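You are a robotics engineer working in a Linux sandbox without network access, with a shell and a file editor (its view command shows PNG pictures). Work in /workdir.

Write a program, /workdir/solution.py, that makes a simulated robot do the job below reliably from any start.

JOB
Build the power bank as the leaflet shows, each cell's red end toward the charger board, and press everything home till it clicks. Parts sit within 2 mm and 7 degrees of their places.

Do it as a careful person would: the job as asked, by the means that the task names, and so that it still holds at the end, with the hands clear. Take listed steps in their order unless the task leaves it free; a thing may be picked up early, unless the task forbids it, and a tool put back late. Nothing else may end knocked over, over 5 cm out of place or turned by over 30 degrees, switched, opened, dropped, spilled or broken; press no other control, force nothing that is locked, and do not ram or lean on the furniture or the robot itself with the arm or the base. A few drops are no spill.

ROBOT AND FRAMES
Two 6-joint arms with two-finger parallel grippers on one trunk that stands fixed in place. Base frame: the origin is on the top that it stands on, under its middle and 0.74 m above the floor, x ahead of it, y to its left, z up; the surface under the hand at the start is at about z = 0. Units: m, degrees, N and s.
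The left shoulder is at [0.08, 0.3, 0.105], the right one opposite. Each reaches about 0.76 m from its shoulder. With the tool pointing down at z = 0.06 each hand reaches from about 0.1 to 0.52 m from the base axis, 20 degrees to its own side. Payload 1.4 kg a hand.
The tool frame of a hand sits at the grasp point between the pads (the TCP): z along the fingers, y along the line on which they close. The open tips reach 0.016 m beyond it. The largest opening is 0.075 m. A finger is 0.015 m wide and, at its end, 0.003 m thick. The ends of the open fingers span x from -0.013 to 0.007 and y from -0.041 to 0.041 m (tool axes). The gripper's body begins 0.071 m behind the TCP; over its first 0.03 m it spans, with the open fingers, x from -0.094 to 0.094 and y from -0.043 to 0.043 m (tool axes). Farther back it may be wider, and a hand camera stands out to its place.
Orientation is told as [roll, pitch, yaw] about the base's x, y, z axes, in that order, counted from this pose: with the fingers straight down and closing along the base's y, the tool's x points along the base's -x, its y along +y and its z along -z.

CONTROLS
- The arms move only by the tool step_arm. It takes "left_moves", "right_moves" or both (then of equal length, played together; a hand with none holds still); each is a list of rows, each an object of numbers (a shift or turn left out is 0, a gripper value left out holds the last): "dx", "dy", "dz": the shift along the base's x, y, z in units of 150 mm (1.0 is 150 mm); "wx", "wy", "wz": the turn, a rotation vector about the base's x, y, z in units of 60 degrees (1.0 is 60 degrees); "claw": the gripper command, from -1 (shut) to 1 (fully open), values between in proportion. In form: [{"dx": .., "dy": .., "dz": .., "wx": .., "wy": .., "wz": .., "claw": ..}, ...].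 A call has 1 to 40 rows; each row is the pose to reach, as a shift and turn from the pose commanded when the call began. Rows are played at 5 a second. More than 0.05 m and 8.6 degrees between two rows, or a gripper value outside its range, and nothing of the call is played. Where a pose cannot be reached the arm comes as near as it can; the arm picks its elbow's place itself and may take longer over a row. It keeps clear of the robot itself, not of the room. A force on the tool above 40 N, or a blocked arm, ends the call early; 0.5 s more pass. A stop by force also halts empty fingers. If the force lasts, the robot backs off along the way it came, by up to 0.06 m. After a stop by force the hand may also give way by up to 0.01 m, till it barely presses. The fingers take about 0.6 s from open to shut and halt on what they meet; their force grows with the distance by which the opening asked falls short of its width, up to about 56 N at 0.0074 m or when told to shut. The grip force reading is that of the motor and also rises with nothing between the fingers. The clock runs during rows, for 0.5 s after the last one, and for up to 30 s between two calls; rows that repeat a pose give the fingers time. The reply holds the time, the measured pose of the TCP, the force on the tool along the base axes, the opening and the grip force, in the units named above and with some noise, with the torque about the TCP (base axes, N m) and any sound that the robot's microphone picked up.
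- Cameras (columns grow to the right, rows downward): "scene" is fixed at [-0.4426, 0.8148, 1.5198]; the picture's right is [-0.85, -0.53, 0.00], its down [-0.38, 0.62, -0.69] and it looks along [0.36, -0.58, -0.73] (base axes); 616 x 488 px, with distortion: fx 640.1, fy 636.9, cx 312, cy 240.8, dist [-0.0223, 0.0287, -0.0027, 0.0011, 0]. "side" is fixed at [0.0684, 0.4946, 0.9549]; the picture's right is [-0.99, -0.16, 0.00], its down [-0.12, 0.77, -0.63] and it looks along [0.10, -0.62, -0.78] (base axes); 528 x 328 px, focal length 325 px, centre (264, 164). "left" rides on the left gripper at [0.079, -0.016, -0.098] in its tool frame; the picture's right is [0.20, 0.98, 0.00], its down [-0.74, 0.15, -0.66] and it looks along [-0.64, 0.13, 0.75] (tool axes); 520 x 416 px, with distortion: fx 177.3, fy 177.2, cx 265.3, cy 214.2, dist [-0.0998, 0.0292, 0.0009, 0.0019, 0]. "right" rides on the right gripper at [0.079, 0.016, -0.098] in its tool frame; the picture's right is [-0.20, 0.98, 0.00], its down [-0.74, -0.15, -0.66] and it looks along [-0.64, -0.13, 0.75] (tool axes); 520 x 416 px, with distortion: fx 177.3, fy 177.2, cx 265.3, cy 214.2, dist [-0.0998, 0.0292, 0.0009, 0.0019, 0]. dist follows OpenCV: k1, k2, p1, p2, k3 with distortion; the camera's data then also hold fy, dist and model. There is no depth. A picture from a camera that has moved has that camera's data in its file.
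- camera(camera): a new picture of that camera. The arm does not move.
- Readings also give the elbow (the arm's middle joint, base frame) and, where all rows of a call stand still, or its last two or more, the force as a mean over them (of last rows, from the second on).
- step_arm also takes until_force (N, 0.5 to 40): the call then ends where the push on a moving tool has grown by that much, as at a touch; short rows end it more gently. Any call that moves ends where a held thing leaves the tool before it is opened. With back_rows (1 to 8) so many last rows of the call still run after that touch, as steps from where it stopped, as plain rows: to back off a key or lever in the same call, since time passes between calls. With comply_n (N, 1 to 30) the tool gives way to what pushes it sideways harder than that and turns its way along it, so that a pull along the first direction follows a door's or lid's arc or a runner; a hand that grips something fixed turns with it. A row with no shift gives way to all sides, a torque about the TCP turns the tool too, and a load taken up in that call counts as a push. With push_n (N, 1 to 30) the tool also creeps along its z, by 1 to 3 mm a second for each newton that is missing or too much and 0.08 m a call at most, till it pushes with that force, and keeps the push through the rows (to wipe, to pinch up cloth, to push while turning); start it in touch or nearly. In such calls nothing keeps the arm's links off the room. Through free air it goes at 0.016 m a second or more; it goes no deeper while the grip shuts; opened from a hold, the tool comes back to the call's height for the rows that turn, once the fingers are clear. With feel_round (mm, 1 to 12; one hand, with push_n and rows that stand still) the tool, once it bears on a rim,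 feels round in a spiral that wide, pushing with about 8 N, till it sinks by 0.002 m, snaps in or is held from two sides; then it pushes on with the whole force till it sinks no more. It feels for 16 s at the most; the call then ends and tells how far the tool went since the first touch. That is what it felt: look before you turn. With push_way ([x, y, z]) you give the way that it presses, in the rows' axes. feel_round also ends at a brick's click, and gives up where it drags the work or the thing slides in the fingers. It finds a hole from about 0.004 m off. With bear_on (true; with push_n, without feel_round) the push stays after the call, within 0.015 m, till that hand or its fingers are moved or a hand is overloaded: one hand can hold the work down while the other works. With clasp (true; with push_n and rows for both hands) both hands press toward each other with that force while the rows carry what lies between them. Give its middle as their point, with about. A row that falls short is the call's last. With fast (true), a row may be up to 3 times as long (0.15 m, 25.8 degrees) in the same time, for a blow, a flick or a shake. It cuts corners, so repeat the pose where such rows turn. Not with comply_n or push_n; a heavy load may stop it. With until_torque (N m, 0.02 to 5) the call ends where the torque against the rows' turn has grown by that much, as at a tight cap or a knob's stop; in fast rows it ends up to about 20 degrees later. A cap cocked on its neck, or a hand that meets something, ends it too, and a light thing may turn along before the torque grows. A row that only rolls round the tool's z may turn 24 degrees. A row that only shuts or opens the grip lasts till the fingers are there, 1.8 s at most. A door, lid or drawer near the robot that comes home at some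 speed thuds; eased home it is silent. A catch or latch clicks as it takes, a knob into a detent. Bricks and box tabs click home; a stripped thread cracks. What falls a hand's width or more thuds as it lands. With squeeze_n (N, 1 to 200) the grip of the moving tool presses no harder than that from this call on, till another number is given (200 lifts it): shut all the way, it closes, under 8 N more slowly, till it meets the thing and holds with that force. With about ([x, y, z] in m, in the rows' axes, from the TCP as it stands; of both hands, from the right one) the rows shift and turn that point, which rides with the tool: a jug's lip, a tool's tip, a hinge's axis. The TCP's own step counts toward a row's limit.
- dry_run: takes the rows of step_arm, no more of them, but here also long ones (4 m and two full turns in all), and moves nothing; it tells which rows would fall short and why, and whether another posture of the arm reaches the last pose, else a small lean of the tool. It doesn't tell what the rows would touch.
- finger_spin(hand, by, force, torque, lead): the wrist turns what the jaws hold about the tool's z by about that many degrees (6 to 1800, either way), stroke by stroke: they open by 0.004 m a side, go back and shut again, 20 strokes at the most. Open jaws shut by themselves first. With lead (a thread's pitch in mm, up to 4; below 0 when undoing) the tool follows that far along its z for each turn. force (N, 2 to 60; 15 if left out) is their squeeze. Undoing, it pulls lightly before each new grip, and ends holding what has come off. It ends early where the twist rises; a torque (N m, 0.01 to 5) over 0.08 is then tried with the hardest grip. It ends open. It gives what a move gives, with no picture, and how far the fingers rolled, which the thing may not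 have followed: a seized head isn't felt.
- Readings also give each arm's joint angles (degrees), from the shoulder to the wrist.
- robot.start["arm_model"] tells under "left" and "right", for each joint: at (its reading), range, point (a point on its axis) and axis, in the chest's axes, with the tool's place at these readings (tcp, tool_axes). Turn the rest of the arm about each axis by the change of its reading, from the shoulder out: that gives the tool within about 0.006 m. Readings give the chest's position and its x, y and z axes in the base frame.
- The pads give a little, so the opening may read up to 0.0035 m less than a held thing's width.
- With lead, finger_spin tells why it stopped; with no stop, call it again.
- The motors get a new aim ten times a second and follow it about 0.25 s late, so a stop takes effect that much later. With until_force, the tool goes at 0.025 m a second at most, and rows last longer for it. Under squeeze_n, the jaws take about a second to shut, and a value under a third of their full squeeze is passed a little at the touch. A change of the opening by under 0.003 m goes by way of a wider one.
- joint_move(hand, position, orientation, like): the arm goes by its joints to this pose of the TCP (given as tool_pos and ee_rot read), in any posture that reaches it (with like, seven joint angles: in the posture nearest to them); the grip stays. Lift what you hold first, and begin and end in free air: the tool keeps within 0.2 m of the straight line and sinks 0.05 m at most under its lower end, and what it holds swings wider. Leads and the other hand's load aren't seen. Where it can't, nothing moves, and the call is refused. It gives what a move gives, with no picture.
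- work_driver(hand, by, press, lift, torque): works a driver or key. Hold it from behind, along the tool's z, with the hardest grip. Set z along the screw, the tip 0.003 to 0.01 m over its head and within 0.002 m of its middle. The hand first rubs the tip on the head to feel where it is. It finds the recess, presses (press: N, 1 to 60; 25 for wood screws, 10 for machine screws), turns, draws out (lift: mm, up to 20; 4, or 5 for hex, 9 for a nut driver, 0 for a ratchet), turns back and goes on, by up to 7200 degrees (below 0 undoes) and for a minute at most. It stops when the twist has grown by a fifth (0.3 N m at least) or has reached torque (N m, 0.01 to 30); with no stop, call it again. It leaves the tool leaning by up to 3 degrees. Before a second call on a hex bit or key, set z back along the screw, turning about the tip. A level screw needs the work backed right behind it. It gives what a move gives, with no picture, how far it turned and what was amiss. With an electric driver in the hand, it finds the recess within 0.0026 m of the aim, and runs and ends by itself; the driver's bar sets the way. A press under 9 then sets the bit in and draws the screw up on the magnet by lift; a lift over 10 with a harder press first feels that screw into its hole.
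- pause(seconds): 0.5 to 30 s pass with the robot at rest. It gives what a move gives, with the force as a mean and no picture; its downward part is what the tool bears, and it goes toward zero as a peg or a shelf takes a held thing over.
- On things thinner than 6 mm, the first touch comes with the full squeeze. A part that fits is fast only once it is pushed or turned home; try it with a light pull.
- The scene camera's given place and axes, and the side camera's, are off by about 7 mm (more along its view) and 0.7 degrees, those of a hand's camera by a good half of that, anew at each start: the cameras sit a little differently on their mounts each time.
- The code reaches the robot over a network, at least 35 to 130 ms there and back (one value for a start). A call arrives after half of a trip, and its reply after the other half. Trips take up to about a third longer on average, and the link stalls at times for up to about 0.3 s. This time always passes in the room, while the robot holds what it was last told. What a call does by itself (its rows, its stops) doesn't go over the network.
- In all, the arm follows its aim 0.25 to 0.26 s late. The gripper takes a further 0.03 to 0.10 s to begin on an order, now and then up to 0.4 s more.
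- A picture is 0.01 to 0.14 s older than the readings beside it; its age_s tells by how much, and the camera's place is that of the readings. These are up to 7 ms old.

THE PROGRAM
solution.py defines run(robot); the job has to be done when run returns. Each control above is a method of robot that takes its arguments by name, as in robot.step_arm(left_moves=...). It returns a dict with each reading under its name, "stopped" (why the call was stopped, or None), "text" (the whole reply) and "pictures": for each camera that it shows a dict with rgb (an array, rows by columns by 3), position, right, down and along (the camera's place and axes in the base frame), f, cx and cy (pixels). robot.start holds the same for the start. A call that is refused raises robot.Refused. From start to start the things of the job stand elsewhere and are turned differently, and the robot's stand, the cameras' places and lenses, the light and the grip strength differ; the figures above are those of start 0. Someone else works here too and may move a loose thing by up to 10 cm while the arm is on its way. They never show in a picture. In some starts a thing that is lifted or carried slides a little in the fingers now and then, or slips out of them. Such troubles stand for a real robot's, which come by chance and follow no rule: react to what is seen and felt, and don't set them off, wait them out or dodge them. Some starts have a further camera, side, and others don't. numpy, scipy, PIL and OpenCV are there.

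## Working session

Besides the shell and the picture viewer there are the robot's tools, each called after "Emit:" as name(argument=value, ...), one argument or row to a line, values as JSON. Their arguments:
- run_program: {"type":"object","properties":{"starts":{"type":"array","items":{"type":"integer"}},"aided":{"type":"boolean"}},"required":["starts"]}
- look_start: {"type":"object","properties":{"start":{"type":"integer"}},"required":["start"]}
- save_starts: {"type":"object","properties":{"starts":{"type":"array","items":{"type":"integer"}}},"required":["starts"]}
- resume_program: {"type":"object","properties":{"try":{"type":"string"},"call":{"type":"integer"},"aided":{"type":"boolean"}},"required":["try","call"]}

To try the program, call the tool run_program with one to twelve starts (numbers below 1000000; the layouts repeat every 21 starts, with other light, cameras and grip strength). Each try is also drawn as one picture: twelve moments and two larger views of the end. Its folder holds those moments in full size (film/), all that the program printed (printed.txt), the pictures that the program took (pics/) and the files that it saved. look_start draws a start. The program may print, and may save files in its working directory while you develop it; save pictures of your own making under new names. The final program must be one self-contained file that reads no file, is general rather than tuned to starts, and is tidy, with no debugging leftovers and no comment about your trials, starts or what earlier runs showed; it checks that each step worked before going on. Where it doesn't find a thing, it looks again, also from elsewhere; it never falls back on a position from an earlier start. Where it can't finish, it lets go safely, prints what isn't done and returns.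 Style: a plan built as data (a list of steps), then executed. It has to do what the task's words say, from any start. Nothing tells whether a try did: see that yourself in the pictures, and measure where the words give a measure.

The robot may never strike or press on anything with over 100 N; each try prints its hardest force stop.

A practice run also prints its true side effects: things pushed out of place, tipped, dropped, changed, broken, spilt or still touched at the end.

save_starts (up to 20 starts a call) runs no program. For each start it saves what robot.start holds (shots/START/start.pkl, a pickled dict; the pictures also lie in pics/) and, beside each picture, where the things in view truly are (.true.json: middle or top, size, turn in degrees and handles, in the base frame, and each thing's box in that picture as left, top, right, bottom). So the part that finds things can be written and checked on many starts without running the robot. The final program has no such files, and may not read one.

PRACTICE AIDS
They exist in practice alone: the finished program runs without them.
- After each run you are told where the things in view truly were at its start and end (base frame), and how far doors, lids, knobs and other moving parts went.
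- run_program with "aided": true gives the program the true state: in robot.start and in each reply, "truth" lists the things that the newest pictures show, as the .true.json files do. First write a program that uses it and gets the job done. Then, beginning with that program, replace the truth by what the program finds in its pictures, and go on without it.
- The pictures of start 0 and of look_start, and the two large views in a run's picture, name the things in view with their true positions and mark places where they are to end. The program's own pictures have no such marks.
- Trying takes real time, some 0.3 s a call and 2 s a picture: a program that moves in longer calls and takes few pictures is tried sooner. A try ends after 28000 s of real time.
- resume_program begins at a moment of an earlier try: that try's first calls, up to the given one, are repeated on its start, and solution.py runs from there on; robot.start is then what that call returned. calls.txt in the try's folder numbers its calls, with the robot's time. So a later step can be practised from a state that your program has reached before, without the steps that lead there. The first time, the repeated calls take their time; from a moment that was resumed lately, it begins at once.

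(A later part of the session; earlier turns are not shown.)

View /workdir/w/b.png

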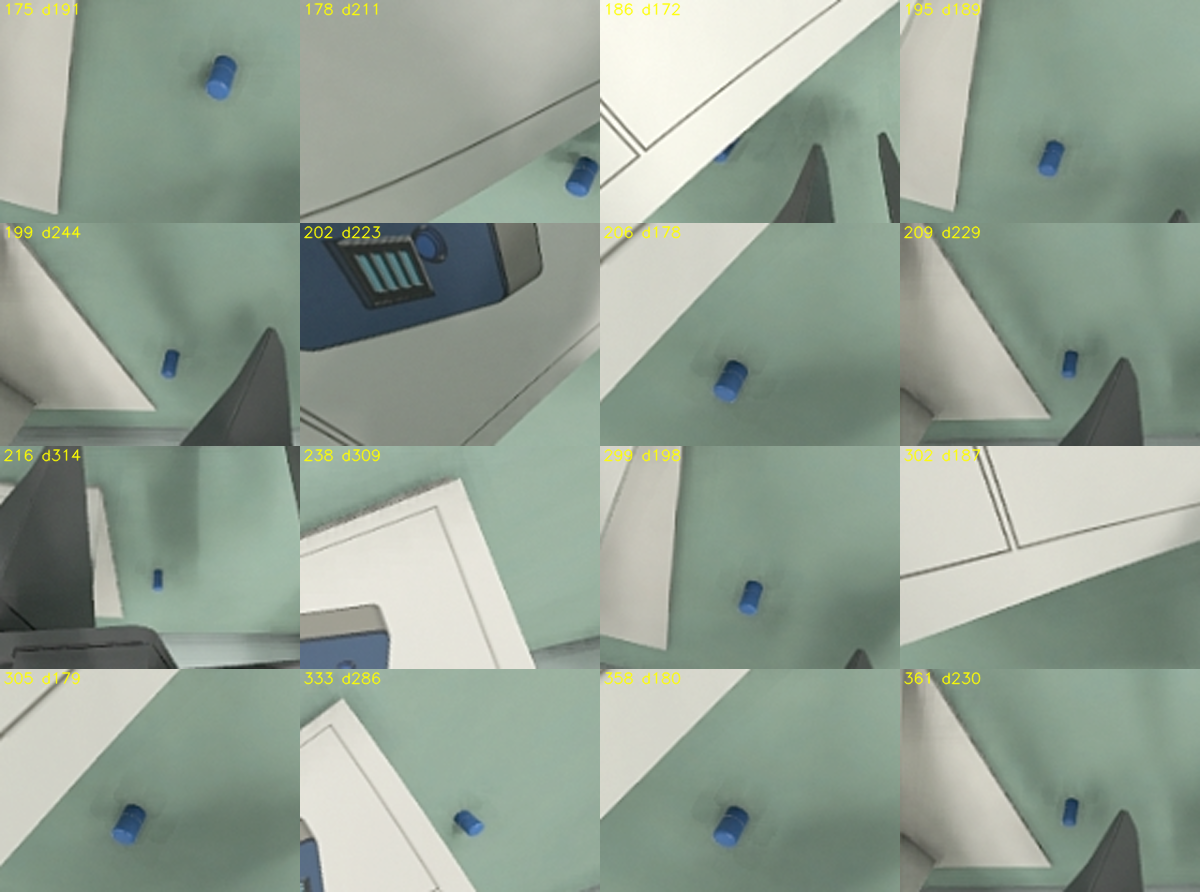

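View /workdir/w/a.png

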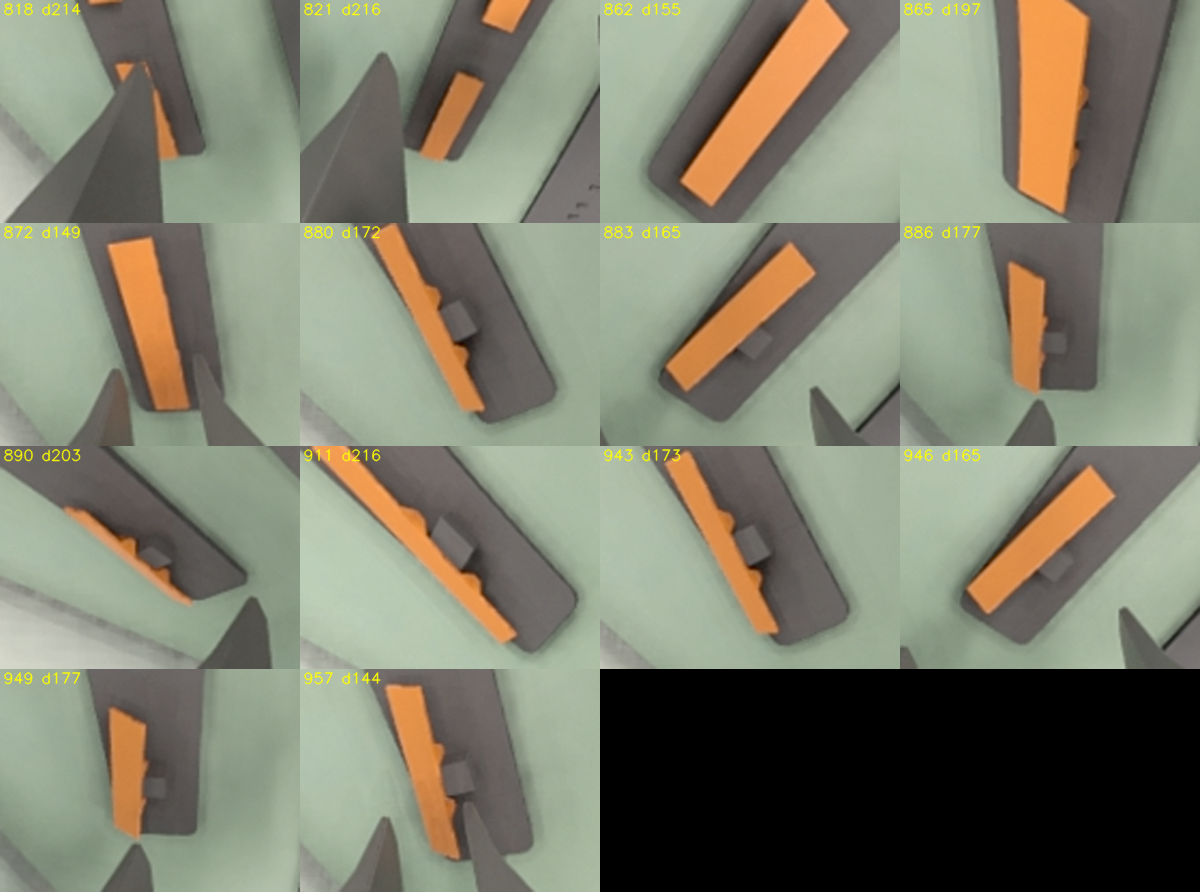

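```bash
cd /workdir; ls; wc -l src/*.py
```

```text
pics
runs
shots
solution.py
src
start0
w
   148 src/a_geom.py
   258 src/b_shapes.py
   266 src/c_vision.py
   233 src/d_arm.py
   169 src/e_kit.py
   123 src/f_room.py
   194 src/g_grips.py
   400 src/h_bench.py
   431 src/i_work.py
    48 src/j_plan.py
  2270 total
```

```bash
cd /workdir; cat src/f_room.py src/g_grips.py
```

```text
# ---------------------------------------------------------------- the room

# Balls that cover the hand but for its fingers, and the wider ones that the robot keeps clear of itself.
HAND_BALLS = np.array([(77, 16, -100, 23), (-45, 0, -110, 48), (-17, 36, -80, 26), (-17, -36, -80, 26),
                       (-15, 45, -55, 20), (-15, -45, -55, 20), (-45, 42, -65, 20), (-45, -42, -65, 20)], float)
GUARD_BALLS = np.array([(84, 20, -134, 46), (-22, 29, -76, 71), (-20, -37, -77, 64), (2, 41, -22, 40),
                        (3, -40, -19, 39), (-63, 0, -203, 78)], float)
LEAFLET_LEAN = np.radians(22)
CRUISE = 42


def load_of(opening, kind=None, hold=None):
    """The corners of the fingers, and of the part that they hold, in the hand's frame."""
    fingers = [finger_points(side, opening)[:2].reshape(-1, 3) for side in (-1, 1)]
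    return np.vstack(fingers + ([carry(inverse(hold), SHAPES[kind].corners)] if kind else []))


def distance_to_segment(points, a, b):
    share = np.clip((points - a) @ (b - a) / ((b - a) @ (b - a)), 0, 1)
    return length(points - a - share[:, None] * (b - a))


class Room:
    """What the arm keeps clear of. Until the wall and the leaflets are seen, it assumes them close by."""

    def __init__(self, arm):
        self.chain, self.told = arm.chain, arm.told
        self.wall = frame((300, -630, 0), (0, 0, -90))
        self.stand = frame((470, -300, 0))
        self.leaflets = np.arange(-500, 700, 10.0)

    def measure(self, views):
        """Finds the lines where the table meets the wall and the leaflets; their x points off the table."""
        self.wall = self.border(views, -90, range(270, 520, 4), np.arange(20, 420, 8.0)) @ frame((10, 0, 0))
        self.stand = self.border(views, 0, range(380, 560, 4), np.arange(-280, 100, 8.0))
        along = np.arange(-500, 700, 10.0)
        behind = carry(self.stand, [(x, y, 0) for y in along for x in range(10, 80, 10)])
        bare = (consensus(views, View.shows_table, behind).reshape(len(along), -1) > 0.6).any(1)
        self.leaflets = along[ndimage.binary_opening(~ndimage.binary_opening(bare, np.ones(3)), np.ones(9))]

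    def border(self, views, way, distances, along):
        best, distances = [], np.array(distances)
        for turn in np.arange(-8, 8.1, 1):
            line_frame = frame(self.chain.foot, (0, 0, way + turn))
            points = carry(line_frame, [(x, y, 0) for x in distances for y in along])
            green = consensus(views, View.greenness, points).reshape(len(distances), -1)
            steps = np.nan_to_num(green[:-4] + green[1:-3] - green[3:-1] - green[4:]).clip(-0.2, 0.2).mean(1) / 2
            best.append((steps.max(), line_frame @ frame((distances[steps.argmax() + 2], 0, 0))))
        contrast, pose = max(best, key=first)
        if contrast < 0.01:
            raise Trouble("the table's border was not seen")
        return pose

    def gaps(self, points):
        """How far each point is from the wall, the leaflets and the mast."""
        x, y, z = carry(inverse(self.stand), points).T
        before = z * np.sin(LEAFLET_LEAN) - x * np.cos(LEAFLET_LEAN)
        beside = np.abs(y[:, None] - np.r_[self.leaflets, 1e4]).min(1) - 10
        return np.min([-carry(inverse(self.wall), points)[:, 0], np.maximum(before, beside), length(points[:, :2]) - 62], 0)

    def own_gap(self, joints):
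        """The room that is left, as the robot reckons it, between the hand and the arm's foot or its upper link."""
        hand, points, _ = self.told.links(joints)
        balls = carry(hand, GUARD_BALLS[:, :3])
        foot = length(np.maximum(np.abs(balls - self.told.foot) - (7, 76, 50), 0))
        return (np.minimum(foot, distance_to_segment(balls, *points[1:3]) - 15) - GUARD_BALLS[:, 3]).min()

    def gap(self, joints, load):
        """The least room that the arm has, and its load: the corners of the fingers and of what they hold."""
        hand, points, _ = self.chain.links(joints)
        balls, sizes, load = carry(hand, HAND_BALLS[:, :3]), HAND_BALLS[:, 3], carry(hand, load)
        return np.r_[self.gaps(points[2:]) - (45, 48, 55, 45), self.gaps(balls) - sizes, self.gaps(load), balls[:, 2] - sizes + 5,
                     distance_to_segment(load, self.chain.foot, self.chain.foot + 70 * UP) - 38, self.own_gap(joints) + 12].min()

    def strain(self, pose, load):
        """How awkward a pose of the hand is; inf if the arm cannot take it."""
        joints = self.chain.solve(pose)
        if joints is None:
            return np.inf
        slack, gap = self.chain.slack(joints), self.gap(joints, load)
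        if slack < 2.5 or gap < 8:
            return np.inf
        return abs(joints[5]) / 60 + np.exp((10 - slack) / 5) + np.exp((25 - gap) / 10)

    def leg(self, a, b):
        """Joint angles from a to b, along which the fingertips' height changes evenly."""
        ends = self.chain.pose(a), self.chain.pose(b)
        count = int(max(np.abs(b - a).max() / 7, length(ends[1][:3, 3] - ends[0][:3, 3]) / 35)) + 2
        path = []
        for share in np.sin(np.linspace(0, np.pi / 2, count + 1)[1:]) * 0.4 + np.linspace(0, 0.6, count + 1)[1:]:
            joints = a + share * (b - a)
            pose = self.chain.pose(joints)
            lack = ends[0][2, 3] + share * (ends[1][2, 3] - ends[0][2, 3]) - pose[2, 3]
            level = self.chain.solve(raised(pose, lack), joints)
            path.append(level if level is not None and (lack > 0 or self.chain.slack(level) > 2) else joints)
        return path

    def routes(self, start, goal, load):
        """The ways between two sets of joint angles, direct or by poses nearer to the middle: the clear ones, then the tight."""
        def hub(joints, most):
            swing = np.clip(joints[0], -most, most)
            pose = frame(self.chain.foot + 240 * direction(swing) + (0, 0, 70), (0, 0, swing - joints[5])) @ DOWN
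            return self.chain.solve(pose, np.r_[swing, 10, 100, 60, 90, joints[5]])

        least, tight = min(self.gap(start, load) - 3, self.gap(goal, load) - 3, 15), []
        out, back = hub(start, 30), hub(goal, 30)
        for stops in ([], [out], [back], [out, back], [hub(start, 55), hub(goal, 55)]):
            stops = [start, *stops, goal]
            path = [joints for a, b in zip(stops, stops[1:]) for joints in self.leg(a, b)]
            if (gap := min(self.gap(joints, load) for joints in path)) > least:
                yield path
            elif gap > 4:
                tight.append((-gap, path))
        yield from (path for _, path in sorted(tight, key=first))


def consensus(views, reading, points):
    """For each point, the mean of what the views read there, the nearer ones counting more."""
    read = np.array([reading(view, points) for view in views])
    weights = np.array([length(points - view.camera[:3, 3]) ** -4 for view in views]) * np.isfinite(read)
    return np.nansum(read * weights, 0) / np.where(weights.any(0), weights.sum(0), np.nan)


# ---------------------------------------------------------------- grips

@dataclass(frozen=True)
class Grip:
    """A way to hold a part: between which point's sides, turned how, how wide, and how far the tips
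    reach beyond that point. One that does not fit serves only to move the part; one with a tumble, a roll
    and a pitch, is for a part that has fallen over. To let go, the fingers open by the slack."""
    point: tuple
    yaw: float
    width: float
    depth: float
    fits: bool = True
    cost: float = 0.0
    slack: float = 4.0
    tumble: tuple = ()

    def hold(self, pitch=0, roll=0, skew=0):
        """The hand's pose in the part's frame."""
        over, round_ = self.tumble or (0, 0)
        turns = (over, 0, 0), (0, 180 + round_, 0), (0, 0, -skew), (0, pitch, 0), (roll, 0, 0)
        return functools.reduce(np.matmul, [frame(self.point, (0, 0, self.yaw)), *(frame(turn=turn) for turn in turns),
                                            frame((0, 0, self.depth))])

    def shifts(self):
        """Where the fingers lack room, they hold the part less deeply, or by a corner of their pads."""
        corners = [(x, 0, z) for x, z in ((4, -1.5), (-4, -1.5), (6, -3), (-6, -3)) if self.tumble]
        return np.array([(0, 0, -less) for less in (0, 1.3, 2.6) if self.depth - less > -0.7] + corners)


def both_ways(point, yaw, *rest, **options):
    return [Grip(point, yaw + turn, *rest, **options) for turn in (0, 180)]


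def all_round(point, yaw, width, rolls=(0,)):
    return [Grip(point, yaw, width, 2, False, 4, tumble=(roll, pitch)) for roll in rolls for pitch in range(0, 360, 6)]


def strip_grips(*places):
    return ([Grip((0, y, 15), 90, 3, 0.5) for y in places] + all_round((0, 0, 14), 0, 62) +
            [grip for y in (0, 20) for grip in all_round((0, y, 8.5), 0, 17, (90,))])


GRIPS = {
    'board': both_ways((-3, 0, 6.5), 0, 54.6, 0.8, slack=2.4) + both_ways((0, 0, 0.8), 90, 23.2, 0, False, 6),
    'cap': [Grip((0, 0, 11), 0, 8, 3, slack=3)] + all_round((0, 0, 10), 0, 8) + [Grip((0, 0, 7.5), 0, 15, 2, False, 6, tumble=(90, 0))],
    'display': [Grip((0, y, 12), 90, 14, 3, cost=abs(y) / 4, slack=2.6) for y in (-3, 0, 3)] + [Grip((0, 0, 11), 0, 18, 3, False)] +
               all_round((0, 0, 9), 90, 14) + all_round((0, 0, 9), 0, 18) + all_round((0, 0, 7.6), 0, 15.2, (-90, 90)),
    'red strip': strip_grips(12, -12), 'yellow strip': strip_grips(0), 'black strip': strip_grips(0),
    'cell': both_ways((0, 0, 0), 0, 18, 2.5) + both_ways((0, 0, 0), 90, 65, 3, False) +
            [grip for x in (-16, 16) for grip in both_ways((x, 0, 0), 0, 18, 2.5, cost=3)] +
            [grip for x in (-24, 24) for grip in both_ways((x, 0, 0), 0, 18, 1, False, 5)],
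    'strap': [Grip((0, y, 5), 90, 14, 2, slack=3) for y in (-11, 11)] + [Grip((0, 0, 5), 0, 68, 2, cost=2)] +
             [Grip((0, y, 5), 90, 14, 2, False, 5) for y in (-22, 22)],
    'lid': both_ways((0, 0, 4), 0, 68, 2) + [grip for x in (-35, 35) for grip in both_ways((x, 0, 4), 0, 68, 2, False, 5)],
    'shell': [grip for x in either_way((0, 20, 40)) for grip in both_ways((x, 0, 16), 0, 68, 2, cost=abs(x) / 15)],
}

# The turns about its middle that leave a part as it is.
TWINS = {'cap': [(0, 0, yaw) for yaw in range(15, 360, 15)], 'display': [(0, 0, 180)], 'strap': [(0, 0, 180)],
         **dict.fromkeys(STRIPS, 180 * np.eye(3))}

# How far the hand may pitch, roll and skew from a grip. As they close, the pads square any part up but the thin strap.
LEANS = {
    'lid': ((0,), (0,), (0,)), 'shell': ((0, 12), (0,), (0,)), 'board': ((0, 12), (0,), (0,)), 'strap': ((0, 12, 24), (0, 10), (0,)),
    'cell': ((0, 12, 24, 35), (0, 12, 24), (0, 28)), 'cap': ((0, 12, 24, 35), (0, 10), (0,)),
    'display': ((0, 12, 24, 33), (0, 10, 20), (0, 22)), **dict.fromkeys(STRIPS, ((0, 12, 24), (0,), (0,))),
}

# The ways to set a part down, the best first: its lie, how far it may then lean, and how many more turns it needs.
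ON_SIDE = [(FALLEN, 30, 1), (inverse(FALLEN), 30, 1)]
STANDS = {
    'cap': [(UPRIGHT, 15, 0)] + ON_SIDE, **dict.fromkeys(STRIPS, [(UPRIGHT, 5, 0)] + ON_SIDE),
    'display': [(UPRIGHT, 15, 0)] + ON_SIDE + [(frame(turn=(x, 0, 0)), 20, rank) for x, rank in ((90, 1), (-90, 1), (180, 2))],
}
RESTAGING = 16


def tilt(hand):
    return angle_between(hand[:3, 2], -UP)


def headroom(hand):
    """How high each of the balls that cover the hand is over the table."""
    return carry(hand, HAND_BALLS[:, :3])[:, 2] - HAND_BALLS[:, 3]


def rests(kind, hold):
    """The ways to set down a part that is held so, the best first: its pose, and how often in all it is then laid down."""
    for lie, sway, rank in STANDS.get(kind, [(UPRIGHT, 15, 0)]):
        axis = unit(np.cross((lie @ hold)[:3, 2], -UP))
        leaning = [frame(turn=lean * axis) @ lie for lean in np.linspace(0, sway, 6) if tilt(lie @ hold) - lean < 50]
        poses = [raised(pose, 0.7 - underside(kind, pose)) for pose in leaning]
        for pose in itertools.islice((pose for pose in poses if headroom(pose @ hold).min() > 6), 1):
            yield pose, rank + 1


def stops_for(kind, hold):
    return next(rests(kind, hold), (None, 9))[1]


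@functools.cache
def least_stops(kind, grip, pitch):
    return 0 if grip.fits else stops_for(kind, grip.hold(pitch) @ frame((0, 0, -6)))


def twins(kind, pose):
    return [pose] + [pose @ SHAPES[kind].spun(turn) for turn in TWINS.get(kind, ())]


def finger_room(hand, openings, others, floor=-100):
    """The least distance of the fingers, and of the rest of the hand, from the other shapes and the floor."""
    skin = [SKIN[s] + (0, s * opening / 2, 0) for s in (-1, 1) for opening in openings]
    points = carry(hand, np.vstack(skin + [HAND_BALLS[:, :3]]))
    sizes = np.r_[np.zeros(len(points) - len(HAND_BALLS)), HAND_BALLS[:, 3]]
    gaps = [(shape.distance(carry(inverse(pose), points)) - sizes).min() for shape, pose in others
            if (length(points - carry(pose, shape.middle)) - sizes).min() < shape.radius + 3]
    return min(gaps + [points[:, 2].min() - floor])


def drawn_back(hand, load, height):
    """The hand drawn back along its fingers until none of its load is under that height."""
    lack = max(0, height - carry(hand, load)[:, 2].min())
    return hand @ frame((0, 0, lack / hand[2, 2]))


@dataclass
class Pick:
    """A grip on a part: the hand's pose in the part's frame, its opening, the most that the shut fingers
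    may read, the hold once the part is lifted, and how often at least the part has to be laid down on its way."""
    grip: Grip
    reach: np.ndarray
    opening: float
    widest: float
    hold: np.ndarray
    stops: int


def picks(room, kind, pose, others):
    """The picks that the arm can make, each after its cost, the easiest first."""
    def rate(cost, grip, lean, twin):
        reach, width = twin @ grip.hold(*lean), grip.width + abs(lean[2]) / 4
        if tilt(pose @ reach) > 46:
            return []
        for shift, spare in itertools.product(grip.shifts(), (6, 4, 2.2)):
            hand, opening = pose @ reach @ frame(shift), min(width + 2 * spare, 75)
            if finger_room(hand, (opening, grip.width), others, floor) > 0.6:
                load = load_of(opening)
                cost += room.strain(hand, load) + (6 - spare) / 2 + min(1.5 * length(shift), 4)
                pick = Pick(grip, reach @ frame(shift), opening, grip.width + 2 + abs(lean[1]) / 6,
                            grip.hold(lean[0], lean[1] * (kind == 'strap')) @ frame(shift), least_stops(kind, grip, lean[0]))
                return [(cost, pick)] if cost < np.inf and room.strain(drawn_back(hand, load, CRUISE + 8), load) < np.inf else []
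        return []

    floor, turns = min(underside(kind, pose), 5) - 0.6, twins(kind, UPRIGHT)
    ways = [(grip.cost + sum((np.abs(lean) / (12, 8, 7)) ** 1.5) + RESTAGING * least_stops(kind, grip, lean[0]), grip, lean)
            for lean in itertools.product(*map(either_way, LEANS[kind])) for grip in GRIPS[kind] if not (grip.tumble and any(lean))]
    return cheapest_first(((*way, twin) for way in sorted(ways, key=first) for twin in turns), rate)


def lane_picks(room, kind, pose, shell, others):
    """The same for a small part that has fallen between the ribs: the pads close along the lane, and square it up."""
    shape, lane, options = SHAPES[kind], heading(shell[:3, 0]), []
    middle, corners = carry(pose, shape.middle), carry(pose, shape.corners)
    twist = (lane - heading(pose[:3, 2 * int(abs(pose[2, 2]) < 0.5)]) + 45) % 90 - 45
    squared = frame(middle, (0, 0, twist)) @ frame(-middle) @ pose
    grip, opening = Grip(shape.middle, 0, np.ptp(shape.corners, axis=0).min(), 0, False), np.ptp(corners @ shell[:3, 0]) + 8
    rises = np.arange(0, corners[:, 2].max() - middle[2] - 2.5, 1.3)
    for yaw, pitch, aside, rise in itertools.product((90, 270), (0, 12, 24, 33), range(-6, 7), rises):
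        hand = frame(middle, (0, 0, lane + yaw)) @ DOWN @ frame(turn=(0, -pitch, 0)) @ frame((aside, 0, -rise))
        if (gap := finger_room(hand, (opening, grip.width), others)) > -0.3:
            cost = 4 * RESTAGING + room.strain(hand, load_of(opening)) + rise + abs(aside) / 3 + pitch / 20 - 3 * min(gap, 1.5)
            options.append((cost, Pick(grip, inverse(pose) @ hand, opening, opening - 3, inverse(squared) @ hand, 1)))
    yield from sorted((option for option in options if option[0] < np.inf), key=first)


def drop_height(hand, grip, others):
    """How far above this pose the fingers must stay so that they have room to let go."""
    for height in np.arange(0, 22, 0.5):
        if finger_room(raised(hand, height), (grip.width, grip.width + grip.slack - 0.4), others) > 0.4:
            return height
    return np.inf


def landings(room, kind, hold, grip, stages, others):
    """The turns with which the part, held so, can pass the stages and be let go: each after its cost, the best first."""
    load = load_of(grip.width, kind, hold)
    options = [(room.strain(stages[-1] @ turn @ hold, load), turn) for turn in twins(kind, UPRIGHT)
               if grip.fits and turn[2, 2] > 0]
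    options = [(strain + drop_height(stages[-1] @ turn @ hold, grip, others) / 2, turn)
               for strain, turn in sorted(options, key=first)[:6]
               if strain < np.inf and room.strain(drawn_back(stages[0] @ turn @ hold, load, CRUISE), load) < np.inf]
    return sorted((option for option in options if option[0] < np.inf), key=first)
```

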